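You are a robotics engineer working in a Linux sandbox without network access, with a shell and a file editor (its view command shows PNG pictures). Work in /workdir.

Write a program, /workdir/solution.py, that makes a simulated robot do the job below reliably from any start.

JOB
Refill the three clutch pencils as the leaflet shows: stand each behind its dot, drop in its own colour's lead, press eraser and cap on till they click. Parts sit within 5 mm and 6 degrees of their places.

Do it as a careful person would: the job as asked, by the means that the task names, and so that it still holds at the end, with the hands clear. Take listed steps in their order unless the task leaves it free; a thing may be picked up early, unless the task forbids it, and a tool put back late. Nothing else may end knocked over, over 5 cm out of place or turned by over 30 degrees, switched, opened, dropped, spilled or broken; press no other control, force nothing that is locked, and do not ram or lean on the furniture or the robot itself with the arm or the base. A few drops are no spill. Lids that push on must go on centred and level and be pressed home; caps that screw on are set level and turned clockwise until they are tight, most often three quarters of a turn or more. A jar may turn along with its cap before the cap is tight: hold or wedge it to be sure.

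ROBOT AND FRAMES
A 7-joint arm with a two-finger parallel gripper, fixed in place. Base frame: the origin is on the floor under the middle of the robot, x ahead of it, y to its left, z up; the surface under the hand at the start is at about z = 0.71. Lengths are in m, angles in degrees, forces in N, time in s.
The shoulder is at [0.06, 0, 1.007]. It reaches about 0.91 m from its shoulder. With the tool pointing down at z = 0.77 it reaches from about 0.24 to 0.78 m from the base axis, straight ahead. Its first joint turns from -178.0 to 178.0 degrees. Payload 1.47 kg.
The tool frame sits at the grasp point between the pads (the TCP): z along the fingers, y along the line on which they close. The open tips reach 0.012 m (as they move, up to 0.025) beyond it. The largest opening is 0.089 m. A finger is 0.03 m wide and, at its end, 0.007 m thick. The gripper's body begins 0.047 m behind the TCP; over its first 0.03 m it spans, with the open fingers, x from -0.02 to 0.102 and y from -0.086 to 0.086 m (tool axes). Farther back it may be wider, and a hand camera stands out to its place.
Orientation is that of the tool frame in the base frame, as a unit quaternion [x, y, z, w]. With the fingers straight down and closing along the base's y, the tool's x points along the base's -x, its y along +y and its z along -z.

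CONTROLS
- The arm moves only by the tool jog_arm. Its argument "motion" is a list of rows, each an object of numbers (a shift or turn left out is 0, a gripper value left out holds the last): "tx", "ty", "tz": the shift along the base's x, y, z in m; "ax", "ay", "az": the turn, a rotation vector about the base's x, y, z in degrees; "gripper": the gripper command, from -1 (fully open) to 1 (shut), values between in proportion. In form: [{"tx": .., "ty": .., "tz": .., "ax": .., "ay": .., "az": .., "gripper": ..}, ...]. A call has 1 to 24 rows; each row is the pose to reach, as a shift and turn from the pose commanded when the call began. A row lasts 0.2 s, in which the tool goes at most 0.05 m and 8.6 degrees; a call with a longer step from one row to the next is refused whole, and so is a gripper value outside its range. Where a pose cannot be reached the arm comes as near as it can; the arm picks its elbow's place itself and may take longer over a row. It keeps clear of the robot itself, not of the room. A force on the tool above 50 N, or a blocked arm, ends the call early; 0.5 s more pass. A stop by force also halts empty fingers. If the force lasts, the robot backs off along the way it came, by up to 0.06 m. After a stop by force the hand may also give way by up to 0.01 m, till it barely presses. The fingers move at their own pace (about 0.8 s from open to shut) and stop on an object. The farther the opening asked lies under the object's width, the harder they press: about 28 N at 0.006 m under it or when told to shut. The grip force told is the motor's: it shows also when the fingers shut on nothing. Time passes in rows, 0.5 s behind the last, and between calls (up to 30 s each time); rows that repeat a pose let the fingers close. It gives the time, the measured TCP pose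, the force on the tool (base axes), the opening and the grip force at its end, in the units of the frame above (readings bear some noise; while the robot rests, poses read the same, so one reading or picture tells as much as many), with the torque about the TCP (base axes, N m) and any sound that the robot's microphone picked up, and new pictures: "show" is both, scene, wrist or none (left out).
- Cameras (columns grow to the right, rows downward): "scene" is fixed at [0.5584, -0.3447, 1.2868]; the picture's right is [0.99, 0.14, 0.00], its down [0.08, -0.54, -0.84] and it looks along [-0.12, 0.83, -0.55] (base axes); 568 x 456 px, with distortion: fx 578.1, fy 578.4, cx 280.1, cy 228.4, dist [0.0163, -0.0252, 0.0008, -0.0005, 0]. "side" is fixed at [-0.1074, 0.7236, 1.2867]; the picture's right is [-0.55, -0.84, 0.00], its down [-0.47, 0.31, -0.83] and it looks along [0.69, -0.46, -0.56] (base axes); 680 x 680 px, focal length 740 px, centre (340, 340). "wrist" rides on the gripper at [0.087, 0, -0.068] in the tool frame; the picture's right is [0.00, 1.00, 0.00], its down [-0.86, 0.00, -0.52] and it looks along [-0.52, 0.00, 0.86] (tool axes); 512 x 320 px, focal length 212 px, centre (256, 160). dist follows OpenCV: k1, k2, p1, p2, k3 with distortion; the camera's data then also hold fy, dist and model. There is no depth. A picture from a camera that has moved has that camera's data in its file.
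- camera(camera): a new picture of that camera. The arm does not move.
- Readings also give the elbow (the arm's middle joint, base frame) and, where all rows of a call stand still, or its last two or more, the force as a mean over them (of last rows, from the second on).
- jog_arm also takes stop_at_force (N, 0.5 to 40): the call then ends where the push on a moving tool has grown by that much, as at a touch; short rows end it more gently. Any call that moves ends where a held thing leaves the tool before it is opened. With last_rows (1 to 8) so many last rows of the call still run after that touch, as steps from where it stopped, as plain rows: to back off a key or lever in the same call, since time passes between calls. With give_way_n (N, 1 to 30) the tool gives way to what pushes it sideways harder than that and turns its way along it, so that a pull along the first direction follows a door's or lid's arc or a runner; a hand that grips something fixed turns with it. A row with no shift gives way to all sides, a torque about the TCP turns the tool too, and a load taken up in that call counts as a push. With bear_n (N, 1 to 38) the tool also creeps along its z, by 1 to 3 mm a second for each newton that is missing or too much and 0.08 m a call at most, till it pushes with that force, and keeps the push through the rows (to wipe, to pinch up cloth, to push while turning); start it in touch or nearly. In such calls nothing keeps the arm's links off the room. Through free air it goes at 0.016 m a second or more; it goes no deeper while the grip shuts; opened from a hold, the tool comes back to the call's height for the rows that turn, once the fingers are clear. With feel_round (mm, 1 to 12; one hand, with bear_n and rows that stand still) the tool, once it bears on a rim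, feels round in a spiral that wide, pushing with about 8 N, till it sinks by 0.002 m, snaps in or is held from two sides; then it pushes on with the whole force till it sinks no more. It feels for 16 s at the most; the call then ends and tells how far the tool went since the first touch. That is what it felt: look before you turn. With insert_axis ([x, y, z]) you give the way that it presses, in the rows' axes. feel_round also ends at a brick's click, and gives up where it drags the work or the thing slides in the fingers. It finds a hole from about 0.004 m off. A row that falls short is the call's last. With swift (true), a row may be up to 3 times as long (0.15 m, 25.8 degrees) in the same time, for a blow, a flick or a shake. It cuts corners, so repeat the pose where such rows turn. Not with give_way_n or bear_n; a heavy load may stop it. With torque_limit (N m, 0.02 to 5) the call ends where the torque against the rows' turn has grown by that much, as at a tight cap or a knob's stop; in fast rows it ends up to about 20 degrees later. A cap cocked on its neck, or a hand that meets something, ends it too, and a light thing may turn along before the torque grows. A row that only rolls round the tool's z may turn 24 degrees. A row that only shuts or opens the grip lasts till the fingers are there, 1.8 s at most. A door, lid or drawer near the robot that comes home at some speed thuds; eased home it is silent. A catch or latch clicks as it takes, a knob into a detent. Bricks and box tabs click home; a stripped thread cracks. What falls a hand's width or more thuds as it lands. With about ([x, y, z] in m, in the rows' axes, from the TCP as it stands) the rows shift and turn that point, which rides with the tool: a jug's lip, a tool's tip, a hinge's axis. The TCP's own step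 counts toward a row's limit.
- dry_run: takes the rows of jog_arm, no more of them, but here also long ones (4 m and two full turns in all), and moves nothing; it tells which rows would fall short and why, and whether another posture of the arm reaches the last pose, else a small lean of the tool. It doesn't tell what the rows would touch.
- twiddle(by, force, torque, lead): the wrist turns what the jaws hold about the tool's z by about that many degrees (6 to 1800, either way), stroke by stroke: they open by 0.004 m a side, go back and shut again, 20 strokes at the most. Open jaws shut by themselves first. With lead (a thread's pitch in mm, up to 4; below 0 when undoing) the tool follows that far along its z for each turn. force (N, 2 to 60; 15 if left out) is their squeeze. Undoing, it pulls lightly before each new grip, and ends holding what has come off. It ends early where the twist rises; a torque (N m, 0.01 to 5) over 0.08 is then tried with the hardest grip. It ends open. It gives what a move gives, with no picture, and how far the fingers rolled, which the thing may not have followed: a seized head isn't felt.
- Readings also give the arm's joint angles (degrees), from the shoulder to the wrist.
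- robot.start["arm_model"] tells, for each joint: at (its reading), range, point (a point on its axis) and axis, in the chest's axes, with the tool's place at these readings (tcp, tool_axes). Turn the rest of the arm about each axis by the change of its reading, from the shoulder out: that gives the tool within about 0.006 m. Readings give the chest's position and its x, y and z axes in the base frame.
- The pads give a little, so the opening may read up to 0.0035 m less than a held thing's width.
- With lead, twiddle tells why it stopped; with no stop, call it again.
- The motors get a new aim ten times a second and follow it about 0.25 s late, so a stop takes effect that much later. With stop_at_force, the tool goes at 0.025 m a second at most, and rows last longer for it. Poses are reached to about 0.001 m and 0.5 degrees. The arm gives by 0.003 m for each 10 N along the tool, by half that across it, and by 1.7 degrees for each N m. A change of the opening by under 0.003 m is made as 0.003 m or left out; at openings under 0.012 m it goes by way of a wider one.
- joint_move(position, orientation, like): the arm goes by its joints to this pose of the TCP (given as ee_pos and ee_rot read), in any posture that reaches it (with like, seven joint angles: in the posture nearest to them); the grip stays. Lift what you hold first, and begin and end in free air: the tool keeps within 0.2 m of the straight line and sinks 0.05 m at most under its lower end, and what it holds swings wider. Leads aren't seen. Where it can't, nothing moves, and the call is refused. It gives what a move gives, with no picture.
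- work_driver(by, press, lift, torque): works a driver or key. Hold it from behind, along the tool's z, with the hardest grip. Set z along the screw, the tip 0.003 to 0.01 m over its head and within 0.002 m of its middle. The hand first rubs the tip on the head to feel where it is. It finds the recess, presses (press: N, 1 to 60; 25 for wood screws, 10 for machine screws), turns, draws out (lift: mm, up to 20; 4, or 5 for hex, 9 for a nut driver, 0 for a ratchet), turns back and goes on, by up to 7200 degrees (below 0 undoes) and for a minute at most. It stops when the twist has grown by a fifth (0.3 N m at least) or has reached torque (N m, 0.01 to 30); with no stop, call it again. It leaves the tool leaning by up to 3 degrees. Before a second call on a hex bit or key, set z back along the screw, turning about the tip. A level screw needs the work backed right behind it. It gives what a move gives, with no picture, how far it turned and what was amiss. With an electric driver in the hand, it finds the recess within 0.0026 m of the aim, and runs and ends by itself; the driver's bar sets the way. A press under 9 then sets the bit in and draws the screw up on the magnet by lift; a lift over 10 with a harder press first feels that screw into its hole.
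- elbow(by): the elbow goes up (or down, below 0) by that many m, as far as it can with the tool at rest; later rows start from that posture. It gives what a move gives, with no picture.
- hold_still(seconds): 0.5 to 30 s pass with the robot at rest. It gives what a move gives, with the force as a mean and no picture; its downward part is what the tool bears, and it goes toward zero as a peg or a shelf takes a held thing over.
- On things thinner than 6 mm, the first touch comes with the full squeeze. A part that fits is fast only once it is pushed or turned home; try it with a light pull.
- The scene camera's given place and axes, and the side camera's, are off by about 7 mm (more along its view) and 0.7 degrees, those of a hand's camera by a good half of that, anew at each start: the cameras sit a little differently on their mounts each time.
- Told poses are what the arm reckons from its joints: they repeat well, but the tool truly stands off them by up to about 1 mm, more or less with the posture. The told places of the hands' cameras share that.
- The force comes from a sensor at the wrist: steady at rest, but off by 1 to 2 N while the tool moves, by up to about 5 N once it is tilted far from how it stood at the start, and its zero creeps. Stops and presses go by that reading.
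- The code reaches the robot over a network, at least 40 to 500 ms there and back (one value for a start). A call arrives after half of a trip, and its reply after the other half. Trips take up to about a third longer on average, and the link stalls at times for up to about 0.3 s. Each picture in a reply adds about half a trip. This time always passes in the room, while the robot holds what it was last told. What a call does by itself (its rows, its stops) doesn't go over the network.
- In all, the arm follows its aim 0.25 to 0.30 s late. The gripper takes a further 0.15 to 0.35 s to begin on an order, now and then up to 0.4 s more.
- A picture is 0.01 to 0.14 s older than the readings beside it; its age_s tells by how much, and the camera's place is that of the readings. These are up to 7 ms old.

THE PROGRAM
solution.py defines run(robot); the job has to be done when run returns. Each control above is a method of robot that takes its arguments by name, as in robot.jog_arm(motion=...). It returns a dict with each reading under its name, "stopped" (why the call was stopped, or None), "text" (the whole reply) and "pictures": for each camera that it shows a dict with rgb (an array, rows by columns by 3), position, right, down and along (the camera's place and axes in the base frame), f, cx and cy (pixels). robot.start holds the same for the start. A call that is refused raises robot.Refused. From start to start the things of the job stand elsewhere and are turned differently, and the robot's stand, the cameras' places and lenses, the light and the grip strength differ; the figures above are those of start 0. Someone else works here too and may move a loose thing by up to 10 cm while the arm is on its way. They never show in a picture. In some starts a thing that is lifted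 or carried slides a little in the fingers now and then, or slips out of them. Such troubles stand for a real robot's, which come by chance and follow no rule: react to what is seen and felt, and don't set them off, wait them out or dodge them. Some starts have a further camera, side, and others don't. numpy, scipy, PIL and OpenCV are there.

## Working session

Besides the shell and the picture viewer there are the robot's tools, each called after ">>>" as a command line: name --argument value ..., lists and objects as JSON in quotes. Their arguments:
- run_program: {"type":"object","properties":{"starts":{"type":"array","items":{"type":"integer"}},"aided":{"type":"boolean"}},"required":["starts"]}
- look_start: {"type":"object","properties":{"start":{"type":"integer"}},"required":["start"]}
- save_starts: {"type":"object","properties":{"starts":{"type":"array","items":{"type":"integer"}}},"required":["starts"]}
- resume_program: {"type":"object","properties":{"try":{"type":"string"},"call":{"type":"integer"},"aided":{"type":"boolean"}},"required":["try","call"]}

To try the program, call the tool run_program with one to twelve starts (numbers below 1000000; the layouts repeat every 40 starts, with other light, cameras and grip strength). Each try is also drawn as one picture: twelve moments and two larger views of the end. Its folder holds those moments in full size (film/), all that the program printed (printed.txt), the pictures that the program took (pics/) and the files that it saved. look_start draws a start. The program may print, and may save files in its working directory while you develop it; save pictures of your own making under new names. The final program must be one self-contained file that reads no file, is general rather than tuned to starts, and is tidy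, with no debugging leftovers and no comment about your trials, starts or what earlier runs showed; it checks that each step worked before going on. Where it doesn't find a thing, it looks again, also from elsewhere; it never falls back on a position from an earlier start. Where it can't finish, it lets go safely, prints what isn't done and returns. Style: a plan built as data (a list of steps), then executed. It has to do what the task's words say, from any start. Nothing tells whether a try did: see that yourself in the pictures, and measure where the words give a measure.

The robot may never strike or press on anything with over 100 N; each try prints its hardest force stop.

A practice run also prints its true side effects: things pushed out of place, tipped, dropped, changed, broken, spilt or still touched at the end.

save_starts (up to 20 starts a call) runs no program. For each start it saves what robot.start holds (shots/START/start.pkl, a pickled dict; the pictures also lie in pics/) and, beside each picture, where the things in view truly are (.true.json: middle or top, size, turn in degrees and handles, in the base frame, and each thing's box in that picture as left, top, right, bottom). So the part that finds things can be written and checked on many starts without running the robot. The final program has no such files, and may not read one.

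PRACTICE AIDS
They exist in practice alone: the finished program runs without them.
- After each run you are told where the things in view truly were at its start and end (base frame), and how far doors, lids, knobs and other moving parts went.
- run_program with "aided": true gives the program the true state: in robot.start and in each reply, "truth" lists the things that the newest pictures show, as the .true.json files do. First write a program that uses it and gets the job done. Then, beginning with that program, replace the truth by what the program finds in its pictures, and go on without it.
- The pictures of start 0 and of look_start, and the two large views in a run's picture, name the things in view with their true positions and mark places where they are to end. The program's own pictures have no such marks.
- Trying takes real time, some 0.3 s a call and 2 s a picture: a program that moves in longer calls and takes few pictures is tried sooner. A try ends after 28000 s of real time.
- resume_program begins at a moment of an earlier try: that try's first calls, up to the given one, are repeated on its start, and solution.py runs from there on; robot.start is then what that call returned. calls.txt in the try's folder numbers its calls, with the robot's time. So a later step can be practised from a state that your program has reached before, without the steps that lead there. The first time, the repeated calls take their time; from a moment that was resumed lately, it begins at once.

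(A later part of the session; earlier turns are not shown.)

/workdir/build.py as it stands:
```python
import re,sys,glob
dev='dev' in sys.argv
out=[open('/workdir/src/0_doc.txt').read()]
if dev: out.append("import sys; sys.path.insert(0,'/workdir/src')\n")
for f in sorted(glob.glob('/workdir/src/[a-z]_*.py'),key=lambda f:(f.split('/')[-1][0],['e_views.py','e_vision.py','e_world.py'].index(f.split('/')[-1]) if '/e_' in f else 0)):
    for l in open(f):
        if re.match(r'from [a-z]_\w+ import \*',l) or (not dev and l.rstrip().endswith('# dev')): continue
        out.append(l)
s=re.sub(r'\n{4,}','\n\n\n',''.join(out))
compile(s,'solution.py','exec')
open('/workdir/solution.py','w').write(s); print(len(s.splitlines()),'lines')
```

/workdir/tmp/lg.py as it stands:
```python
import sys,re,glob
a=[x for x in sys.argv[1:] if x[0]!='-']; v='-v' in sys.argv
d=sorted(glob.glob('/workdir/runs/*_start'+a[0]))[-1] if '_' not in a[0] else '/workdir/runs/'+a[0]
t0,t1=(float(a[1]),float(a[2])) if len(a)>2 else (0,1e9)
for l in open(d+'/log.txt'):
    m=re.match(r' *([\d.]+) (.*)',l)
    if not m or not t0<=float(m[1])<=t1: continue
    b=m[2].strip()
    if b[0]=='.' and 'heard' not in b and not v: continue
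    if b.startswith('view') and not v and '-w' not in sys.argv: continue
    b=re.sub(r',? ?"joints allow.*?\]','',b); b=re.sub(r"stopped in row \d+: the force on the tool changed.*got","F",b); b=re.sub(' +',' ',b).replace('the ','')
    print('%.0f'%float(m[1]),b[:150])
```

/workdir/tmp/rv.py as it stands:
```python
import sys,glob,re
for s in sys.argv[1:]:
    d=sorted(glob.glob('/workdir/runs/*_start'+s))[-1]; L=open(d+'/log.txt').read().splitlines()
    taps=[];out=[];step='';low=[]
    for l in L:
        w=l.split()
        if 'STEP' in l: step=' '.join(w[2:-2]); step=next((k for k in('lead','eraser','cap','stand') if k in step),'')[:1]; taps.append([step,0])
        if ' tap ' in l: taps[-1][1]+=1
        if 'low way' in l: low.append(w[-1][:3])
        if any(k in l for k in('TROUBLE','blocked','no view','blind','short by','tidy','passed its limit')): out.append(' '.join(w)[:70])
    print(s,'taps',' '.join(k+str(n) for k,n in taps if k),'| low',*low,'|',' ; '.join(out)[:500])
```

```bash
cd /workdir; python3 tmp/rv.py 163 165 193 127 128 129 130 137 138 139; python3 tmp/lg.py 139 -v | grep -B16 -A3 "TROUBLE" | sed -e "s/{'stopped in row [0-9]*': \"force on tool.*STOP/force/" | cut -c1-150; python3 tmp/lg.py 193 | sed -n '/STEP press an eraser into middle/,/STEP press cap/p' | grep -E "STEP|examine|grasp|loose|last look|gripped|park|TROUBLE|search" | cut -c1-150
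```

```text
163 taps s1 s1 s1 l1 l1 l1 e1 e1 e1 c1 c1 c1 | low 44. 64. 44. [] 64. 64. 24. 24. 89. 24. 44. 44. 44. 64. | 953.6 blocked: the hand has no room over the opening
165 taps s1 s1 s1 l1 l1 l1 e1 e3 e1 c1 c1 c1 | low 65. 65. 65. 65. 65. 65. 25. 25. 90. 25. 65. 65. 45. | 703.4 blocked: the hand has no room over the opening
193 taps s1 s1 s1 l1 l1 l1 e0 e1 e1 e1 c1 c1 c1 | low 45. 45. 65. 65. 65. 65. 65. 65. 90. 25. 65. 65. 45. 45. | 463.5 TROUBLE the eraser isn't where it was ; 655.2 ! 313 {'out of reach, approached as far as the arm can': "row 9  ; 656.5 ! 314 {'out of reach, approached as far as the arm can': "row 3  ; 656.5 no view: the arm found no way there
127 taps s1 s1 s1 l1 l1 l1 e9 e1 e1 e1 c3 c1 c1 | low 45. 45. 45. 65. 65. 65. 25. 65. [] 65. 65. 65. 65. 65. 65. 45. | 671.1 TROUBLE the eraser isn't on the pencil
128 taps s1 s1 s1 l1 l1 l1 e1 e2 e1 c1 c1 c1 | low 44. 64. 44. [] 64. 64. 24. 44. 44. 24. 64. 64. 44. | 
129 taps s1 s1 s1 l1 l1 l1 e1 e1 e1 c1 c1 c1 | low 45. 45. 45. [] 65. 65. 25. 65. 65. 25. 65. 45. 45. 45. 90. | 
130 taps s1 s1 s1 l1 l1 l1 e1 e1 e1 c1 c1 c1 | low 64. 64. 44. 64. 64. 64. 24. 24. 64. 64. 64. 64. 64. 64. 44. | 
137 taps s1 s1 s1 l1 l3 l1 e2 e1 e1 c1 c1 c1 | low 64. 44. 44. 64. 64. 64. 44. 44. 64. 44. 24. 64. 44. 44. | 
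138 taps s2 s1 s1 l1 l1 l1 e1 e1 e1 c1 c1 c1 | low 45. 45. 45. [] 65. 65. 25. 65. 90. 25. 45. 45. 45. | 
139 taps s1 s1 s1 l1 l1 l1 e1 e1 e0 e1 c1 c1 c1 | low 44. 44. 44. [] 64. 64. 24. 64. 24. 24. 64. 44. 64. 44. 44. 44. | 759.8 short by [-0.5 0.2 -5.9] ; 759.8 TROUBLE the hand met something or fell short ; 807.2 last look blind
740 . 349 F [-0.2 0.5 -0.6] p [631.5 199.6 757.3] op 88.8
740 view 56 shoot_from call 349
740 examine eraser 0.52 [646.6 243.4 713.5] yaw 133 z 0.03 rw 0.00
740 grasp eraser ('spare', 'lean 55', 30, array([ 23., 38., 0., 72., -0., 69., -22.]))
742 . 350 F [ 0. 0.6 -0.9] p [632.1 200. 787.3] op 88.8
744 . 351 F [-0.3 0.8 -0.9] p [631.5 199.2 902.2] op 88.8
746 . 352 F [-0.1 0.7 -0.9] p [655.6 252.1 910.3] op 88.8
748 . 353 F [ 0.1 0.7 -0.7] p [656. 252.2 909.8] op 40.0
754 . 354 F [ 0. 0.7 -0.5] p [654.9 252.5 764.8] op 40.0
755 . 355 F [ 0.2 0.8 -0.3] p [654.9 252.6 765.1] op 40.0
755 view 57 last_look call 355
755 last look 0.59 [-0.5 -0.2 -0. ] -2.92
756 . 356 F [ 0.1 0.7 -0.4] p [654.9 252.6 765.1] op 30.0
758 . 357 F [ 0.1 0.7 -0.5] p [655.7 251.5 751.2] op 30.0
760 ! 358 force F [ 
760 short by [-0.5 0.2 -5.9]
760 TROUBLE hand met something or fell short
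761 . 359 F [ 0.2 0.6 -0.6] p [655. 251.6 775.2] op 30.0
763 . 360 F [ 0.1 0.8 -0.7] p [655.9 252.2 909.8] op 30.0
763 STEP press an eraser into right pencil cpu 28
424 STEP press an eraser into middle pencil cpu 17
449 examine eraser 0.77 [652.6 204.9 715.4] yaw -169 z 0.01 rw 0.00
449 grasp eraser ('spare', 'lean 89', 32, array([ 17., 35., 2., 78., -1., 67., -116.]))
464 last look 0.00 [0. 0. 0.] 0.00
464 TROUBLE eraser isn't where it was
467 STEP press an eraser into middle pencil cpu 18
489 examine eraser 0.80 [700. 340.2 715.3] yaw 82 z 0.01 rw 0.00
489 grasp eraser ('spare', 'lean -94', 16, array([ 28., 56., 3., 44., -3., 72., 128.]))
506 last look 0.53 [-0.1 -0.5 -0. ] -1.36
514 gripped eraser 8.10 [-0. 0.6 -1.8]
514 park at [678.6 147. 736.6]
561 examine eraser 0.79 [689.7 156.3 715.2] yaw -137 z -0.02 rw 0.00
561 grasp eraser ('fitting', 'lean -61', 22, array([ 21., 22., -11., 106., 39., 32., -62.]))
575 last look 0.79 [-0.4 0.4 -0. ] -0.87
583 gripped eraser 8.10 [-0.4 -0.5 -1.2]
611 STEP press an eraser into left pencil cpu 22
641 examine eraser 0.18 [148. 198.5 714.7] yaw -176 z 0.00 rw 0.00
641 search eraser None 0
679 loose eraser None 0.61 [358. 129. 715.] z0 0.45 [382. 119. 715.] z0 0.34 [ 60. 578. 715.] z0 0.41 [533. 75. 715.] z0 0.36 [499. 79. 715.] z0 0.34 
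710 examine eraser 0.09 [358. 129.3 714.7] yaw -24 z 0.00 rw 0.00
735 examine eraser 0.08 [381.6 119.4 714.7] yaw 148 z 0.00 rw 0.00
761 examine eraser 0.19 [533. 75. 714.7] yaw -31 z 0.00 rw 0.00
761 search eraser None 1
852 loose eraser None 0.70 [636. 104. 716.] z0
882 examine eraser 0.80 [636. 105.3 715.8] yaw 160 z -0.00 rw 0.00
882 grasp eraser ('fitting', 'lean -53', 22, array([-10., 11., 25., 123., -61., 27., 84.]))
899 last look 0.79 [ 0.1 0.4 -0. ] -0.58
907 gripped eraser 8.10 [ 0.1 1. -1.4]
936 STEP press an eraser into right pencil cpu 65
936 search eraser None 0
956 loose eraser None 0.52 [692. 297. 726.] z-0 0.41 [660. 328. 726.] z0 0.36 [ 57. 511. 715.] z0 0.39 [625. 357. 726.] z-0 0.39 [585. 255. 726.] z-0
978 examine eraser 0.22 [692.2 297.2 725.7] yaw -165 z -0.00 rw 0.00
1005 examine eraser 0.22 [660. 328.4 725.8] yaw -149 z 0.00 rw 0.00
1005 search eraser None 1
1097 loose eraser None
1097 search eraser None 2
1174 loose eraser None 0.39 [1034. 202. 715.] z0 0.36 [980. 258. 715.] z-0 0.58 [729. 298. 715.] z-0
1199 examine eraser 0.74 [732. 300.7 718.9] yaw -112 z -1.00 rw 0.00
1199 grasp eraser ('spare', 'lean -167', 22, array([23., 53., 2., 50., -0., 65., -6.]))
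1214 last look 0.47 [-0.4 -0.2 0. ] 0.00
1222 gripped eraser 8.10 [ 0.5 0.2 -1.4]
1222 park at [712.8 117.3 737.5]
1268 examine eraser 0.84 [712.6 113.2 715.3] yaw -81 z -0.03 rw 0.00
1268 grasp eraser ('fitting', 'lean -47', 22, array([ -8., 52., 5., 57., 39., 85., -112.]))
1281 last look 0.82 [-0.5 -0.5 -0. ] 1.19
1290 gripped eraser 8.10 [ 0.1 -1.1 -2.4]
1318 STEP press cap onto middle pencil cpu 78
```

```bash
cd /workdir && ls && wc -l src/* solution.py && cat build.py
```

```text
build.py
exp
pics
runs
shots
solution.py
src
start0
tmp
      5 src/0_doc.txt
      0 src/__pycache__
     95 src/a_geometry.py
     98 src/b_kinematics.py
    167 src/c_shapes.py
     69 src/d_arm.py
     27 src/devlog.py
    126 src/e_views.py
    259 src/e_vision.py
    207 src/e_world.py
    297 src/f_planner.py
    604 src/g_worker.py
     54 src/h_plan.py
   1973 solution.py
   3981 totalwc: src/__pycache__: Is a directory
```

```bash
cd /workdir && cat src/0_doc.txt src/a_geometry.py src/b_kinematics.py src/c_shapes.py src/d_arm.py
```

```text
"""Refills three clutch pencils: stands each behind its dot, drops in its lead, and presses eraser and cap on.

The hand's camera is calibrated on the pencil stand. Every thing is found by fitting its shape to pictures, and is
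looked at again just before it is taken or used. The job itself is the list PLAN at the end of this file.
"""
import math
from dataclasses import dataclass, field
from functools import cache, cached_property
from itertools import permutations, product, takewhile

import cv2
import numpy as np
from scipy.spatial import ConvexHull
from scipy.spatial.transform import Rotation
from devlog import *  # dev

MM = 0.001
UP = np.array([0.0, 0.0, 1.0])


# --------------------------------------------------------------------------- geometry

def unit(v):
    v = np.asarray(v, float)
    return v / np.linalg.norm(v, axis=-1, keepdims=True)


def length(v):
    return float(np.linalg.norm(v))


def heading(deg):
    return np.array([math.cos(math.radians(deg)), math.sin(math.radians(deg)), 0.0])


def bearing(v):
    return math.degrees(math.atan2(v[1], v[0]))


def wrap(deg):
    return (deg + 180.0) % 360.0 - 180.0


def angle_between(a, b):
    return math.degrees(math.acos(np.clip(unit(a) @ unit(b), -1.0, 1.0)))


def turn_by(vector):
    return Rotation.from_rotvec(np.radians(vector)).as_matrix()


def turn(axis, deg):
    return turn_by(unit(axis) * deg)


def turn_vector(rot):
    return np.degrees(Rotation.from_matrix(rot).as_rotvec())


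def shortest_turn(a, b):
    """The least rotation that takes direction a to direction b."""
    axis = np.cross(a, b)
    return turn(axis, angle_between(a, b)) if length(axis) > 1e-9 else np.eye(3)


def hand_axes(side, lean, roll=0.0):
    """Tool axes with the camera on bearing `side`; `lean` swings the fingers that way from straight down."""
    h, a = heading(side), math.radians(lean)
    z = h * math.sin(a) - UP * math.cos(a)
    x = h * math.cos(a) + UP * math.sin(a)
    rot = np.column_stack([x, np.cross(z, x), z])
    return turn(h, roll) @ rot if roll else rot


@dataclass
class Pose:
    pos: np.ndarray
    rot: np.ndarray

    def to_world(self, local):
        return np.asarray(local) @ self.rot.T + self.pos

    def to_local(self, world):
        return (np.asarray(world) - self.pos) @ self.rot

    def carrying(self, local):
        """The pose in the world of something that has the pose `local` in this frame."""
        return Pose(self.to_world(local.pos), self.rot @ local.rot)

    def seeing(self, world):
        """The pose in this frame of something that has the pose `world`."""
        return Pose(self.to_local(world.pos), self.rot.T @ world.rot)

    def shifted(self, by):
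        return Pose(self.pos + by, self.rot)


def pose_with(local, world, rot):
    """The tool pose of orientation rot that has the tool point `local` at `world`."""
    return Pose(np.asarray(world) - rot @ np.asarray(local), rot)
from a_geometry import *


# --------------------------------------------------------------------------- the arm's model

def spins(axis, radians):
    """Rotation matrices about the y (1) or z (2) axis."""
    c, s = np.cos(radians), np.sin(radians)
    i, j = (2, 0) if axis == 1 else (0, 1)
    out = np.zeros(np.shape(c) + (3, 3))
    out[..., axis, axis] = 1.0
    out[..., i, i], out[..., i, j], out[..., j, i], out[..., j, j] = c, -s, s, c
    return out


class Kinematics:
    """Forward and inverse kinematics of the arm, whose joints turn about z, y, z, y, z, y, z."""

    # Within these joint angles the wrist never has to flip and the camera stays clear of the forearm.
    EASY = ((-90, -70, -100, 20, -125, 2, -165), (170, 100, 100, 155, 125, 160, 165))

    def __init__(self, start):
        model = start["arm_model"]
        ranges = np.array(model["range"], float) + [8.0, -8.0]
        self.limits = np.column_stack([np.maximum(ranges[:, 0], self.EASY[0]), np.minimum(ranges[:, 1], self.EASY[1])])
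        points = np.array(model["point"] + [model["tcp"]]) + start["chest position"]
        links = self.link_axes(np.array(model["at"])[None])
        self.shoulder = points[1]
        self.upper = (points[3] - points[1]) @ links[2][0]
        self.fore = (points[5] - points[3]) @ links[3][0]
        self.hand = (points[7] - points[5]) @ links[5][0]
        self.tool_axes = links[6][0].T @ Rotation.from_matrix(np.array(model["tool_axes"]).T).as_matrix()

    @staticmethod
    def link_axes(angles):
        links, rot = [], np.eye(3)
        for i, angle in enumerate(np.radians(angles).T):
            rot = rot @ spins(2 - i % 2, angle)
            links.append(rot)
        return links

    def forward(self, angles):
        """Elbows, wrists and tool poses of the postures (n x 7)."""
        links = self.link_axes(np.atleast_2d(angles))
        elbow = self.shoulder + links[2] @ self.upper
        wrist = elbow + links[3] @ self.fore
        tools = [Pose(p, r) for p, r in zip(wrist + links[5] @ self.hand, links[6] @ self.tool_axes)]
        return elbow, wrist, tools

    def postures(self, pose):
        """All postures within the joints' ranges that reach the pose, sampled along the last joint."""
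        q7 = np.radians(np.tile(np.arange(-170.0, 170.1, 2.0), 2))
        branch = np.repeat([1.0, -1.0], len(q7) // 2)
        link6 = pose.rot @ self.tool_axes.T @ spins(2, -q7)
        span = pose.pos - link6 @ self.hand - self.shoulder
        a, b, c = length(self.upper), length(self.fore), np.linalg.norm(span, axis=1)
        bend = (c * c - a * a - b * b) / (2 * a * b)
        q4 = (np.arccos(np.clip(bend, -1, 1)) + math.atan2(self.upper[0], self.upper[2])
              - math.atan2(self.fore[0], self.fore[2]))
        chord = self.upper + spins(1, q4) @ self.fore
        beta = np.arctan2(chord[:, 0], chord[:, 2])
        d, axis6 = span / c[:, None], link6[:, :, 1]
        along = np.sum(d * axis6, 1)
        e = axis6 - along[:, None] * d
        size = np.maximum(np.linalg.norm(e, axis=1), 1e-9)
        e /= size[:, None]
        cos = -along / np.tan(q4 - beta) / size
        ok = (np.abs(bend) < 1) & (np.abs(cos) <= 1)
        m = cos[:, None] * e + (branch * np.sqrt(np.clip(1 - cos * cos, 0, 1)))[:, None] * np.cross(d, e)
        y3, z3 = np.cross(d, m), np.cos(beta)[:, None] * d - np.sin(beta)[:, None] * m
        link3 = np.stack([np.cross(y3, z3), y3, z3], 2)
        rest = (link3 @ spins(1, q4)).transpose(0, 2, 1) @ link6
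        q = np.degrees(np.column_stack([
            np.arctan2(z3[:, 1], z3[:, 0]), np.arccos(np.clip(z3[:, 2], -1, 1)),
            np.arctan2(link3[:, 2, 1], -link3[:, 2, 0]), q4, np.arctan2(-rest[:, 0, 1], rest[:, 1, 1]),
            np.arctan2(-rest[:, 2, 0], rest[:, 2, 2]), q7]))[ok]
        mirrored = q * [1, -1, 1, 1, 1, 1, 1] + [180, 0, 180, 0, 0, 0, 0]
        mirrored[:, [0, 2]] = wrap(mirrored[:, [0, 2]])
        q = np.vstack([q, mirrored])
        q[:, 5] = (q[:, 5] + 140.0) % 360.0 - 140.0
        return q[np.all((q > self.limits[:, 0]) & (q < self.limits[:, 1]), 1)]

    def strain(self, q):
        """How awkward postures are: joints near their ends, the elbow swung aside, the arm stretched."""
        room = np.minimum(q - self.limits[:, 0], self.limits[:, 1] - q)
        swing = np.degrees(np.arcsin(np.abs(np.sin(np.radians(q[:, 1])) * np.sin(np.radians(q[:, 2])))))
        return (np.sum(np.clip(1 - room / 30.0, 0, 1) ** 2, 1) * 4 + (swing / 35.0) ** 2 + (q[:, 2] / 110.0) ** 2
                + (q[:, 4] / 170.0) ** 2)

    def posture(self, pose, near=None, pull=1.0):
        """The easiest posture for the pose (close to `near`, if given) and its cost, or (None, inf)."""
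        q = self.postures(pose)
        if not len(q):
            return None, math.inf
        cost = self.strain(q)
        if near is not None:
            cost = cost + pull * np.sum(((q - near) / 150.0) ** 2, 1)
        return q[np.argmin(cost)], float(cost.min())
from b_kinematics import *


# --------------------------------------------------------------------------- shapes (sizes in mm)

COLOURS = ("pink", "blue", "green")
FIXTURES = ("stand", "rack", "rest", "leaflet", "backdrop")
LENGTH = {"pencil": 126 * MM, "lead": 95 * MM, "eraser": 16 * MM, "cap": 28 * MM}
RADIUS = {"pencil": 7 * MM, "lead": 2.8 * MM, "eraser": 4 * MM, "cap": 7 * MM}
FINGER_EDGE = 15.4 * MM
WIDE_OPEN = 0.0887
LEAFLET_FOOT, LEAFLET_SLOPE = -98.6, 0.53
HOLE_ROW, DOT_ROW = 6, -19


class Convex:
    """A convex piece of a thing, in the thing's own frame, and the colour that it shows."""

    def __init__(self, corners, colour=None):
        self.corners, self.colour = np.array(corners, float) * MM, colour
        planes = ConvexHull(self.corners).equations
        self.planes = planes[np.unique(planes.round(5), axis=0, return_index=True)[1]]

    def distance(self, points):
        return np.max(points @ self.planes[:, :3].T + self.planes[:, 3], -1)

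    def entry(self, eye, rays, margin=0.0):
        """How far along the rays from the eye the piece, grown by the margin, begins; inf where they miss it."""
        at_eye = self.planes[:, :3] @ eye + self.planes[:, 3] - margin
        slope = rays @ self.planes[:, :3].T
        crossing = -at_eye / np.where(np.abs(slope) < 1e-12, 1e-12, slope)
        enter = np.max(np.where(slope < 0, crossing, 0.0), -1)
        return np.where(enter < np.min(np.where(slope >= 0, crossing, np.inf), -1), enter, np.inf)


def box(x, y, z, colour=None):
    return Convex([(a, b, c) for a in x for b in y for c in z], colour)


def round_piece(z, diameter, colour=None, at=(0.0, 0.0)):
    """A cylinder or cone along z."""
    ring = np.array([heading(a)[:2] for a in range(0, 360, 15)]) / 2
    return Convex([(*(at + p * d), h) for h, d in zip(z, np.broadcast_to(diameter, len(z))) for p in ring], colour)


@cache
def part_pieces(kind, colour):
    """The parts stand on their origin as they do in the finished pencil."""
    if kind == "pencil":
        return [round_piece((0, 8), (4, 7), "any"), round_piece((8, 22), (7, 14), colour),
                round_piece((22, 57), 15, colour), round_piece((57, 112), 14, colour),
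                round_piece((112, 126), 9, "any"), round_piece((126, 126.05), 6.3, "bore")]
    if kind == "lead":
        return [round_piece((0, 95), 5.6, colour)]
    if kind == "eraser":
        return [round_piece(z, width, colour or "white") for z, width in (((0, 6), 5), ((6, 9), 7), ((9, 16), 8))]
    return [round_piece((0, 26, 27.4, 28), (14, 14, 12.8, 10), colour)]


@cache
def fixture_pieces(kind):
    """The fixtures stand on their origin; y points away from their front."""
    if kind == "stand":
        holes = [round_piece((56, 56.05), 16.3, "dark", (x, HOLE_ROW)) for x in (-50, 0, 50)]
        dots = [round_piece((56, 56.05), 13.5, "paint", (x, DOT_ROW)) for x in (-50, 0, 50)]
        return [box((-85, 85), (-32, 32), (0, 56)), box((-88, 88), (-35, 35), (0, 6))] + holes + dots
    if kind == "rack":
        tubes = [round_piece((11, 50), 11, "teal", (x, 50)) for x in (-45, 0, 45)]
        pegs = [round_piece((11, 21), 8.4, None, (x, -50)) for x in (-45, 0, 45)]
        return [box((-75, 75), (-75, 75), (0, 11), "brown")] + tubes + pegs
    if kind == "rest":
        return [box((-80, 80), (-75, 75), (0, 6))] + [box((x - 5, x + 5), (-73, 73), (6, 27)) for x in (-29, 29)]
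    if kind == "backdrop":
        return [box((-900, 900), (40, 200), (0, 700))]
    profile = [(LEAFLET_FOOT + z * LEAFLET_SLOPE, z) for z in (4, 265)] + [(96, 0)]
    return [Convex([(x, y, z) for x in (-210, 210) for y, z in profile], "white")]


def fingertip(opening):
    """How far the fingertips reach beyond the TCP."""
    return (math.sqrt(55.0 ** 2 - (opening / MM / 2 - 8.9) ** 2) - 30.04) * MM


def hand_boxes(opening):
    """Boxes (x, y, z ranges) round the fingers, the gripper's body, the camera and the wrist."""
    gap, tip = opening / MM / 2, fingertip(opening) / MM
    finger = [((-15.4, 15.4), (gap, gap + 7), (tip - 20, tip)), ((-15.4, 15.4), (gap, gap + 13), (tip - 40, tip - 20)),
              ((-19, 19), (gap, gap + 34), (tip - 72, tip - 40)), ((-19, 19), (0, max(gap + 34, 64)), (-115, tip - 72))]
    mirrored = [(x, (-y[1], -y[0]), z) for x, y, z in finger]
    return finger + mirrored + [
        ((-21, 21), (-30, 30), (-75, -47)), ((-55, 38), (-38, 38), (-115, -72)), ((-45, 45), (-52, 52), (-160, -115)),
        ((70, 107), (-18, 18), (-99, -58)), ((35, 90), (-8, 8), (-135, -90)), ((-48, 48), (-48, 48), (-290, -160))]


@cache
def hand_pieces(opening):
    return [box(*ranges) for ranges in hand_boxes(opening)]


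@cache
def hand_cloud(opening):
    """Points all over the hand, closest together at the fingertips."""
    clouds = []
    for ranges in hand_boxes(opening):
        step = np.interp(ranges[2][1], (-170, -60, 10, 20), (16, 7, 3, 2))
        ticks = [np.linspace(lo, hi, math.ceil((hi - lo) / step) + 1) for lo, hi in ranges]
        grid = np.stack(np.meshgrid(*ticks), -1).reshape(-1, 3)
        clouds.append(grid[np.any(grid[:, :, None] == np.array(ranges), (1, 2))])
    return np.vstack(clouds) * MM


@dataclass(eq=False)
class Thing:
    kind: str
    colour: str
    pose: Pose

    def __str__(self):
        return f"the {self.kind}" if self.kind in FIXTURES + ("eraser",) else f"the {self.colour} {self.kind}"

    @property
    def pieces(self):
        return fixture_pieces(self.kind) if self.kind in FIXTURES else part_pieces(self.kind, self.colour)

    @cached_property
    def corners(self):
        return np.vstack([piece.corners for piece in self.pieces])

    @cached_property
    def bounds(self):
        return np.array([self.corners.min(0), self.corners.max(0)])

    @property
    def axis(self):
        return self.pose.rot[:, 2]

    @property
    def middle(self):
        return self.at(LENGTH.get(self.kind, 0.0) / 2)

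    @property
    def top(self):
        return self.at(LENGTH[self.kind])

    @property
    def lying(self):
        return abs(self.axis[2]) < 0.6

    def at(self, height):
        return self.pose.pos + height * self.axis

    def posed(self, pose):
        return Thing(self.kind, self.colour, pose)

    def reversed(self):
        return self.posed(Pose(self.top, self.pose.rot * [-1, 1, -1]))

    def distance(self, points, within=0.03):
        """How near the points come to the thing, as far as that is less than `within`."""
        local = self.pose.to_local(points)
        for axis, (low, high) in enumerate(self.bounds.T):
            local = local[(local[:, axis] > low - within) & (local[:, axis] < high + within)]
        return min(piece.distance(local).min(initial=within) for piece in self.pieces) if len(local) else within

    def hides(self, eye, points, margin=0.0):
        eye, points = self.pose.to_local(eye), self.pose.to_local(points)
        return np.any([piece.entry(eye, points - eye, margin) < 1 for piece in self.pieces], 0)
from c_shapes import *


# --------------------------------------------------------------------------- the arm

class Trouble(Exception):
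    """Something didn't go as planned."""


def tool_pose(reply):
    return Pose(np.array(reply["ee_pos"]), Rotation.from_quat(reply["ee_rot"]).as_matrix())


class Arm:
    """The robot's controls, and its newest readings."""

    ROWS = 24

    def __init__(self, robot):
        self.robot, self.clicks = robot, 0
        self.note(robot.start)

    def note(self, reply):
        self.pose, self.joints = tool_pose(reply), np.array(reply["joint angles"])
        self.opening = reply["opening"]
        self.clicks += any(sound in str(reply.get("heard")) for sound in ("snap", "click"))
        log_reply(reply)  # dev
        if "left the tool" in str(reply.get("stopped")):
            self.note(self.robot.hold_still(seconds=1.0))
        return reply

    def jog(self, rows, **options):
        try:
            return self.note(self.robot.jog_arm(motion=rows, **options))
        except self.robot.Refused as refusal:
            raise Trouble(f"the robot refused a move: {refusal}") from refusal

    def follow(self, poses, stop_at_force=None):
        """Goes through the poses, one to a row; tells whether something stopped the tool."""
        options = {} if stop_at_force is None else {"stop_at_force": stop_at_force}
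        for first in range(0, len(poses), self.ROWS):
            steps = [np.r_[pose.pos - self.pose.pos, turn_vector(pose.rot @ self.pose.rot.T)].tolist()
                     for pose in poses[first:first + self.ROWS]]
            if self.jog([dict(zip(("tx", "ty", "tz", "ax", "ay", "az"), step)) for step in steps], **options)["stopped"]:
                return True
        return False

    def move(self, pose, step=0.03, stop_at_force=None):
        """Goes straight to the pose in rows of that length; tells whether something stopped the tool."""
        shift, spin = pose.pos - self.pose.pos, turn_vector(pose.rot @ self.pose.rot.T)
        count = max(math.ceil(length(shift) / step), math.ceil(length(spin) / 7.0), 1)
        return self.follow([Pose(self.pose.pos + share * shift, turn_by(share * spin) @ self.pose.rot)
                            for share in np.arange(1, count + 1) / count], stop_at_force)

    def swing(self, pose, posture):
        """A move by the joints; tells whether the robot took it on."""
        try:
            self.note(self.robot.joint_move(position=pose.pos.tolist(), like=posture.tolist(),
                                            orientation=Rotation.from_matrix(pose.rot).as_quat().tolist()))
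        except self.robot.Refused:
            log("refused", sys.exc_info()[1], self.joints, posture)  # dev
            return False
        return True

    def grip(self, opening):
        self.jog([{"gripper": float(np.clip(1 - 2 * opening / WIDE_OPEN, -1, 1))}])

    def picture(self):
        return self.jog([{"tz": 0.0}], show="wrist")["pictures"]["wrist"]["rgb"]
```

```bash
cd /workdir && cat src/e_views.py src/e_vision.py
```

```text
from d_arm import *


# --------------------------------------------------------------------------- pictures

# Each paint's hue and its spread in degrees, and the saturations at which it begins to count and counts fully.
HUES = {"pink": (340, 20, 0.12, 0.30), "blue": (218, 20, 0.10, 0.28), "green": (118, 42, 0.14, 0.32),
        "teal": (180, 24, 0.10, 0.25), "wood": (30, 16, 0.25, 0.45)}


def ramp(value, low, high):
    return np.clip((value - low) / (high - low), 0.0, 1.0)


def sample(image, pixels):
    """The image's values between its pixels."""
    flat = np.asarray(pixels, np.float32).reshape(-1, 2)
    values = cv2.remap(image, flat[:, None, 0], flat[:, None, 1], cv2.INTER_LINEAR, borderMode=cv2.BORDER_REPLICATE)
    return values.reshape(pixels.shape[:-1] + image.shape[2:])


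class Camera:
    """The hand's camera: its lens, its pose in the tool frame and its colour cast."""

    def __init__(self, start):
        picture = start["pictures"]["wrist"]
        told = Pose(np.array(picture["position"]), np.column_stack([picture[k] for k in ("right", "down", "along")]))
        self.mount = self.told_mount = tool_pose(start).seeing(told)
        self.focal, self.centre = picture["f"], np.array([picture["cx"], picture["cy"]]) - 0.5
        self.size = picture["rgb"].shape[1::-1]
        pixels = np.stack(np.meshgrid(*map(np.arange, self.size)), -1)
        self.rays = np.dstack([(pixels - self.centre) / self.focal, np.ones(pixels.shape[:2])])
        self.gains = np.array([0.96, 0.985, 1.06])

    def pixels(self, local):
        return local[..., :2] / np.maximum(local[..., 2:], 1e-3) * self.focal + self.centre


class View:
    """A picture, with the pose and the opening that the hand had, and the part that it held (in the tool frame)."""

    def __init__(self, camera, raw, tool, opening, held=None):
        self.camera, self.raw, self.tool, self.opening = camera, raw, tool, opening
        self.load = [held.posed(tool.carrying(held.pose))] if held else []
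        self.rgb = (raw * camera.gains).astype(np.float32)
        self.maps, self.layers = {}, {}

    def from_tool(self):
        """The same picture, for fitting things in the tool frame."""
        return View(self.camera, self.raw, Pose(np.zeros(3), np.eye(3)), self.opening)

    @property
    def pose(self):
        return self.tool.carrying(self.camera.mount)

    def project(self, points):
        return self.camera.pixels(self.pose.to_local(points))

    @cached_property
    def hsv(self):
        hue, saturation, value = cv2.split(cv2.cvtColor(cv2.GaussianBlur(self.rgb, (0, 0), 0.6), cv2.COLOR_RGB2HSV))
        return hue, saturation * value / (value + 6), value

    @cached_property
    def tones(self):
        """For edges of metal, and of things in shadow, which may be lighter or darker than what is behind them."""
        return 0.6 * np.log(cv2.GaussianBlur(self.rgb, (0, 0), 0.6) + 15)

    def shade(self, name):
        """How much each pixel looks like the named colour, from 0 to 1."""
        if name not in self.maps:
            hue, saturation, value = self.hsv
            if name in HUES:
                middle, spread, low, high = HUES[name]
                shade = ramp(np.abs(wrap(hue - middle)), 1.4 * spread, 0.7 * spread) * ramp(saturation, low, high)
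            elif name == "paint":
                shade = np.max([self.shade(colour) for colour in COLOURS], 0)
            elif name == "other":
                shade = 1 - self.shade("wood")
            elif name == "brown":
                table = hue[(self.shade("wood") > 0.9) & (saturation > 0.58)]
                shade = self.shade("wood") * ramp((np.median(table) if table.size else 35) - hue, 2, 10)
            elif name == "dark":
                shade = ramp(value / cv2.blur(value, (41, 41)), 0.85, 0.45) * ramp(saturation, 0.55, 0.35)
            else:
                shade = ramp(self.rgb[..., 2] / np.maximum(value, 0.5 * cv2.blur(value, (41, 41)) + 5), 0.5, 1.0)
                shade = shade * ramp(saturation, 0.5, 0.3)
            self.maps[name] = shade.astype(np.float32)
        return self.maps[name]

    def patches(self, pieces, pose, margin=0.0):
        """Windows of the picture round the pieces, and the depths at which their pixels meet them."""
        eye = pose.seeing(self.pose)
        for piece in pieces:
            corners = eye.to_local(piece.corners)
            pixels = self.camera.pixels(corners)
            pad = 2 + 2 * margin * self.camera.focal / max(corners[:, 2].min(), 0.02)
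            low, high = (np.clip(p, 0, self.camera.size).astype(int) for p in (pixels.min(0) - pad, pixels.max(0) + pad))
            window = np.s_[low[1]:high[1], low[0]:high[0]]
            if corners[:, 2].max() > 0 and np.all(high > low):
                yield window, piece.entry(eye.pos, self.camera.rays[window] @ eye.rot.T, margin).astype(np.float32)

    def render(self, patches):
        depth = np.full(self.raw.shape[:2], np.inf, np.float32)
        for window, patch in patches:
            np.minimum(depth[window], patch, out=depth[window])
        return depth

    def depth(self, things):
        """The depth at which each pixel meets the hand, its load or one of the things."""
        shapes = [("hand", hand_pieces(round(self.opening, 3))[:8], self.tool, 0.0)]
        shapes += [(thing, thing.pieces, thing.pose, 0.0 if thing.kind in FIXTURES else 1.5 * MM)
                   for thing in things + self.load]
        for key, pieces, pose, margin in shapes:
            known = self.layers.get(key)
            if known is None or known[0] is not pose or known[1] is not self.camera.mount:
                self.layers[key] = pose, self.camera.mount, list(self.patches(pieces, pose, margin))
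        return self.render(patch for key, *_ in shapes for patch in self.layers[key][2])

    def sees(self, points, depth):
        """Which points lie in the picture with nothing in front of them."""
        local = self.pose.to_local(points)
        pixels = np.rint(self.camera.pixels(local)).astype(int)
        inside = np.all((pixels >= 3) & (pixels < np.array(self.camera.size) - 3), -1) & (local[..., 2] > 0.03)
        pixels[~inside] = 0
        return inside & (local[..., 2] < depth[pixels[..., 1], pixels[..., 0]] + 2 * MM)
from e_views import *


# --------------------------------------------------------------------------- fitting shapes to pictures

@dataclass
class Slack:
    """How far a pose may be off: shifts in mm and turns in degrees, along and about some axes."""
    shifts: tuple
    turns: tuple
    axes: np.ndarray = field(default_factory=lambda: np.eye(3))

    def apply(self, pose, pivot, amounts):
        spin = turn_by(self.axes @ (amounts[3:6] * self.turns))
        return Pose(pivot + spin @ (pose.pos - pivot) + self.axes @ (amounts[:3] * self.shifts) * MM, spin @ pose.rot)


ON_TABLE = Slack((8, 8, 0.5), (0.05, 0.05, 4))
LOOSE = Slack((5, 5, 0.5), (2.5, 2.5, 15))
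NUDGED = Slack((2.5, 2.5, 0.3), (1, 1, 5))
SEATED = Slack((1, 1, 0.7), (2, 2, 0))
STANDING = Slack((0.7, 0.7, 0.5), (2, 2, 0))


@dataclass
class Edges:
    """Points on a thing's outline in a view, and where the picture has the edge along the normal of each."""
    view: View
    points: np.ndarray
    normals: np.ndarray
    places: np.ndarray
    weights: np.ndarray

    def misses(self, pose, camera_pose):
        pixels = self.view.camera.pixels(camera_pose.to_local(pose.to_world(self.points)))
        return np.sum(pixels * self.normals, 1) - self.places


def outline(view, thing, piece, depth):
    """The points of a piece's outline that show in the view, and their outward normals in the picture."""
    eye = thing.pose.seeing(view.pose)
    corners = eye.to_local(piece.corners)
    pixels = view.camera.pixels(corners)
    first = cv2.convexHull(pixels.astype(np.float32), returnPoints=False)[:, 0]
    second = np.roll(first, -1)
    sides = pixels[second] - pixels[first]
    ends = np.r_[0, np.cumsum(np.linalg.norm(sides, axis=1))]
    if corners[:, 2].min() < 0.02 or ends[-1] < 6:
        return np.empty((0, 3)), np.empty((0, 2))
    side, share = np.divmod(np.interp(np.arange(0.3, ends[-1], max(1.5, ends[-1] / 160)), ends, np.arange(len(ends))), 1)
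    side = side.astype(int)
    points = piece.corners[first[side]] * (1 - share[:, None]) + piece.corners[second[side]] * share[:, None]
    normals = unit(sides[side, ::-1] * [1, -1])
    shown = view.sees(thing.pose.to_world(points), depth)
    rays = points - eye.pos
    beside = rays + np.c_[normals, np.zeros(len(side))] @ eye.rot.T * corners[:, 2].mean() * 1.5 / view.camera.focal
    for other in thing.pieces:
        if other is not piece:
            shown &= other.entry(eye.pos, rays) > 0.995
            if other.colour == piece.colour:
                shown &= np.isinf(other.entry(eye.pos, beside))
    return points[shown], normals[shown]


def edge_offsets(view, colour, pixels, normals, reach):
    """How far outward of the pixels the colour ends, and how clearly."""
    steps = np.arange(-reach - 2, reach + 2.1, 0.5)
    image = view.tones if colour in ("any", "bore") else view.shade(colour)
    shade = sample(image, pixels[:, None] + steps[:, None] * normals[:, None])
    drop = np.lib.stride_tricks.sliding_window_view(shade, 9, 1) @ np.array([1, 1, 1, 1, 0, -1, -1, -1, -1]) / 4
    if image is view.tones:
        drop = np.abs(drop).max(-1) if colour == "any" else -drop.min(-1)
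    best = np.argmax(drop * (1 - 0.5 * (steps[4:-4] / reach) ** 2), 1)
    offsets, clearness = steps[4:-4][best], drop[np.arange(len(best)), best]
    steps = np.arange(-3, 3.1, 0.5)
    rgb = sample(view.rgb, pixels[:, None] + (offsets[:, None] + steps)[..., None] * normals[:, None])
    ends = np.stack([rgb[:, 1:3].mean(1), rgb[:, -3:-1].mean(1)], 1)
    tie = 0.03 * np.sum(ends.mean(1) ** 2, 1)[:, None, None] + 1
    mix = np.linalg.solve(ends @ ends.transpose(0, 2, 1) + tie + 0.1 * np.eye(2), ends @ rgb.transpose(0, 2, 1) + tie)
    inside = np.clip(mix[:, 0] / np.maximum(mix.sum(1), 0.2), 0, 1)[:, 3:-3]
    return offsets + 0.5 * np.sum(inside - 0.5, 1), ramp(clearness, 0.08, 0.4)


def find_edges(view, thing, others, reach):
    depth, found = view.depth(others), [(np.empty((0, 3)), np.empty((0, 2)), np.empty(0), np.empty(0))]
    for piece in thing.pieces:
        points, normals = outline(view, thing, piece, depth) if piece.colour else found[0][:2]
        if len(points):
            pixels = view.project(thing.pose.to_world(points))
            offsets, weights = edge_offsets(view, piece.colour, pixels, normals, reach)
            found.append((points, normals, np.sum(pixels * normals, 1) + offsets, weights))
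    return Edges(view, *map(np.concatenate, zip(*found)))


def solve(misses, weights, amounts, tolerance):
    """Robust least squares; the amounts are in units of how large they are expected to be."""
    for share in (4, 2, 1, 1):
        miss = misses(amounts)
        slopes = np.array([misses(amounts + step) - miss for step in 1e-4 * np.eye(len(amounts))]) / 1e-4
        weighted = slopes * weights / (1 + (miss / (share * tolerance)) ** 2)
        amounts = amounts - np.linalg.solve(weighted @ slopes.T + np.eye(len(amounts)), weighted @ miss + amounts)
    return amounts


def fit(thing, views, others, slack, reaches=(8, 5, 3, 2), pivot=None, trust=(1.0, 1.0)):
    """The thing moved till its outline lies on the pictures' edges, and the share of it that does.

    `trust` weighs the edges that face left or right, and those that face up or down, in the pictures.
    """
    if not views:
        return thing, 0.0
    start, pivot, amounts = thing.pose, thing.middle if pivot is None else pivot, np.zeros(7)
    eyes = [view.pose for view in views]
    for reach in reaches:
        edges = [find_edges(view, thing, others, reach) for view in views]
        weights = np.concatenate([e.weights for e in edges])

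        def misses(amounts):
            pose = slack.apply(start, pivot, amounts)
            return np.concatenate([e.misses(pose, eye) for e, eye in zip(edges, eyes)]) + 0.1 * amounts[6]

        amounts = solve(misses, weights * (np.vstack([e.normals for e in edges]) ** 2 @ trust), amounts, 0.3 * reach)
        thing = thing.posed(slack.apply(start, pivot, amounts))
    return thing, float(np.sum(weights * np.exp(-misses(amounts) ** 2)) / (len(weights) + 3))


def likeness(thing, views, others):
    """How well a part's outline covers its colour in the views: what both cover as a share of what either does."""
    colour, both, either = "white" if thing.kind == "eraser" else thing.colour, 0.0, 10.0
    for view in views:
        depth = view.render(view.patches([piece for piece in thing.pieces if piece.colour == colour], thing.pose))
        body, shown = np.isfinite(depth), depth < view.depth(others) + MM
        size = 2 * round(9 * MM * view.camera.focal / length(view.pose.pos - thing.middle)) + 1
        around = (cv2.dilate(shown.astype(np.uint8), np.ones((size, size))) > 0) & ~body
        around &= np.isinf(view.depth([other for other in others if other.kind not in ("rack", "rest")]))
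        if shown.any() and around.any():
            ground = min(np.median(view.shade(colour)[around]) + 0.05, 0.4)
            inside, outside = (ramp(view.shade(colour)[pixels], ground, 0.8).sum() for pixels in (shown, around))
            both, either = both + inside, either + shown.sum() + outside
    return float(both / either)


def match(part, views, others, slack, reaches=(8, 5, 3, 2), pivot=None):
    """The part as fitted, and how well the views bear it out, from 0 to 1."""
    near, share = fit(part, views, others, slack, reaches, pivot)
    return near, 0.3 * share + 0.7 * likeness(near, views, others)


def shows_bare(part, views, others, least):
    """Whether an eraser shows by that share of its outline; where only its metal is lit it has no colour of its own."""
    return part.kind == "eraser" and fit(Thing(part.kind, "any", part.pose), views, others, SEATED, (3, 2))[1] > least


# --------------------------------------------------------------------------- searching pictures

def probes(kind, colour):
    """Groups of points in a thing's frame: their weight, and the colour that they show (or don't, below 0)."""
    def grid(xs, ys, zs):
        return np.array(list(product(xs, ys, zs)), float) * MM

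    def rim(x, y, z):
        return np.vstack([grid((-x, x), np.linspace(-y, y, 5)[1:-1], [z]), grid(np.linspace(-x, x, 5)[1:-1], (-y, y), [z])])

    if kind == "stand":
        return [(0.4, "paint", grid((-50, 0, 50), [DOT_ROW], [56])), (0.2, "dark", grid((-50, 0, 50), [HOLE_ROW], [56])),
                (0.4, "white", grid((-75, -25, 25, 75), (-22, 22), [56])), (-0.4, "white", rim(105, 52, 56))]
    if kind == "rack":
        return [(0.5, "teal", grid((-45, 0, 45), [50], (24, 40))), (0.5, "brown", rim(68, 68, 11)),
                (-0.5, "brown", rim(86, 86, 11))]
    if kind == "leaflet":
        def board(xs, ups):
            return np.array([(x, LEAFLET_FOOT + up * LEAFLET_SLOPE, up) for x in xs for up in ups]) * MM
        return [(1, "white", np.vstack([board(range(-200, 201, 50), [8]), board((-200, 200), (40, 80))])),
                (-0.5, "white", grid(range(-200, 201, 50), [-108], [0])), (-0.5, "white", board((-222, 222), (8, 40, 80)))]
    size, aside = LENGTH[kind] / MM, RADIUS[kind] / MM + 5
    first, last = {"pencil": (16, 106), "lead": (4, 91), "eraser": (2, 14), "cap": (4, 24)}[kind]
    along = np.linspace(first, last, 3 + (last - first) // 15)
    inside, outside = ("white", "other") if kind == "eraser" else (colour, colour)
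    return [(1, inside, grid([0], [0], along)), (-0.6, outside, grid((-aside, aside), [0], along)),
            (-0.4, outside, grid([0], [0], (-4, size + 4)))]


class Search:
    """Lays the views over each other on level planes, and slides things' probes across them."""

    def __init__(self, views, others, middle, reach, cell=2 * MM, blind=("leaflet",)):
        """The pixels that show things of the kinds `blind` are left out, whatever is in front of them."""
        self.views, self.depths, self.planes = views, [view.depth(others) for view in views], {}
        for view, depth in zip(views, self.depths):
            covered = np.isfinite(view.depth([thing for thing in others if thing.kind in blind]))
            depth[cv2.dilate(covered.astype(np.uint8), np.ones((5, 5))) > 0] = 0
        self.cell, self.corner, self.count = cell, np.array(middle[:2]) - reach, round(2 * reach / cell)

    def plane(self, colour, height):
        if (colour, height) not in self.planes:
            total = np.zeros((self.count, self.count, 2), np.float32)
            for view, depth in zip(self.views, self.depths):
                eye, camera = view.pose, view.camera
                away = (height - eye.pos[2]) / np.minimum(camera.rays @ eye.rot[2], -1e-6)
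                seen = ((away > 0) & (away < 1.5) & (away < depth + 2 * MM)).astype(np.float32)
                lens = np.array([[camera.focal, 0, camera.centre[0]], [0, camera.focal, camera.centre[1]], [0, 0, 1]])
                warp = lens @ np.column_stack([eye.rot[0] * self.cell, eye.rot[1] * self.cell,
                                               eye.to_local(np.r_[self.corner, height])])
                total += cv2.warpPerspective(np.dstack([seen * view.shade(colour), seen]), warp, total.shape[:2],
                                             flags=cv2.INTER_LINEAR | cv2.WARP_INVERSE_MAP)
            self.planes[colour, height] = total[..., 0] / (total[..., 1] + 0.3)
        return self.planes[colour, height]

    def find(self, kind, colour, poses, count=1):
        """The best places for the thing; it takes one of the poses, shifted level."""
        best, which = np.full((self.count, self.count), -1, np.float32), np.zeros((self.count, self.count), int)
        for index, pose in enumerate(poses):
            score = np.zeros_like(best)
            for weight, shade, points in probes(kind, colour):
                for x, y, z in pose.to_world(points):
                    i, j = round(y / self.cell), round(x / self.cell)
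                    if max(abs(i), abs(j)) < self.count:
                        part = self.plane(shade, round(z / 0.003) * 0.003)[max(i, 0):self.count + min(i, 0),
                                                                           max(j, 0):self.count + min(j, 0)]
                        score[max(-i, 0):, max(-j, 0):][:part.shape[0], :part.shape[1]] += weight / len(points) * part
            which[score > best] = index
            best = np.maximum(best, score)
        found, best = [], np.pad(best[8:-8, 8:-8], 8, constant_values=-1)
        for _ in range(count):
            i, j = np.unravel_index(np.argmax(best), best.shape)
            shift = np.r_[self.corner + np.array([j, i]) * self.cell, 0]
            found.append((float(best[i, j]), Thing(kind, colour, poses[which[i, j]].shifted(shift))))
            cv2.circle(best, (int(j), int(i)), round(0.012 / self.cell), -1, -1)
        return found


def calibrate(camera, views, stand):
    """Sets the camera's mount and colour cast by views of the stand; gives the stand and the typical miss in pixels."""
    edges = []
    for view in views:
        score, near = Search([view], [], stand.pose.pos, 0.13).find("stand", None, [Pose(UP * stand.pose.pos, stand.pose.rot)])[0]
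        near, share = fit(near, [view], [], Slack((5, 5, 5), (1, 1, 3)))
        if share > 0.5 and length(near.pose.pos - stand.pose.pos) < 0.03:
            edges.append(find_edges(view, near, [], 2))
    on_mount, on_table = Slack((6, 6, 6), (0.6, 0.6, 0.6)), Slack((10, 10, 3), (0.02, 0.02, 2))

    def poses(amounts):
        return (on_mount.apply(camera.told_mount, camera.told_mount.pos, amounts[:6]),
                on_table.apply(stand.pose, stand.pose.pos, amounts[6:]))

    def misses(amounts):
        mount, pose = poses(amounts)
        return np.concatenate([e.misses(pose, e.view.tool.carrying(mount)) for e in edges]) + 0.1 * amounts[12]

    if len(edges) < 4:
        return stand, math.inf
    weights, amounts = np.concatenate([e.weights for e in edges]), np.zeros(13)
    for tolerance in (3, 0.6):
        amounts = solve(misses, weights, amounts, tolerance)
    camera.mount, pose = poses(amounts)
    bare = pose.to_world(np.array(list(product((-70, -25, 25, 70), (-15, 20), [56]))) * MM)
    grey = np.median([sample(e.view.rgb, e.view.project(bare)) for e in edges], (0, 1))
    camera.gains = camera.gains * grey.mean() / grey
    return stand.posed(pose), float(np.median(np.abs(misses(amounts))))
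```

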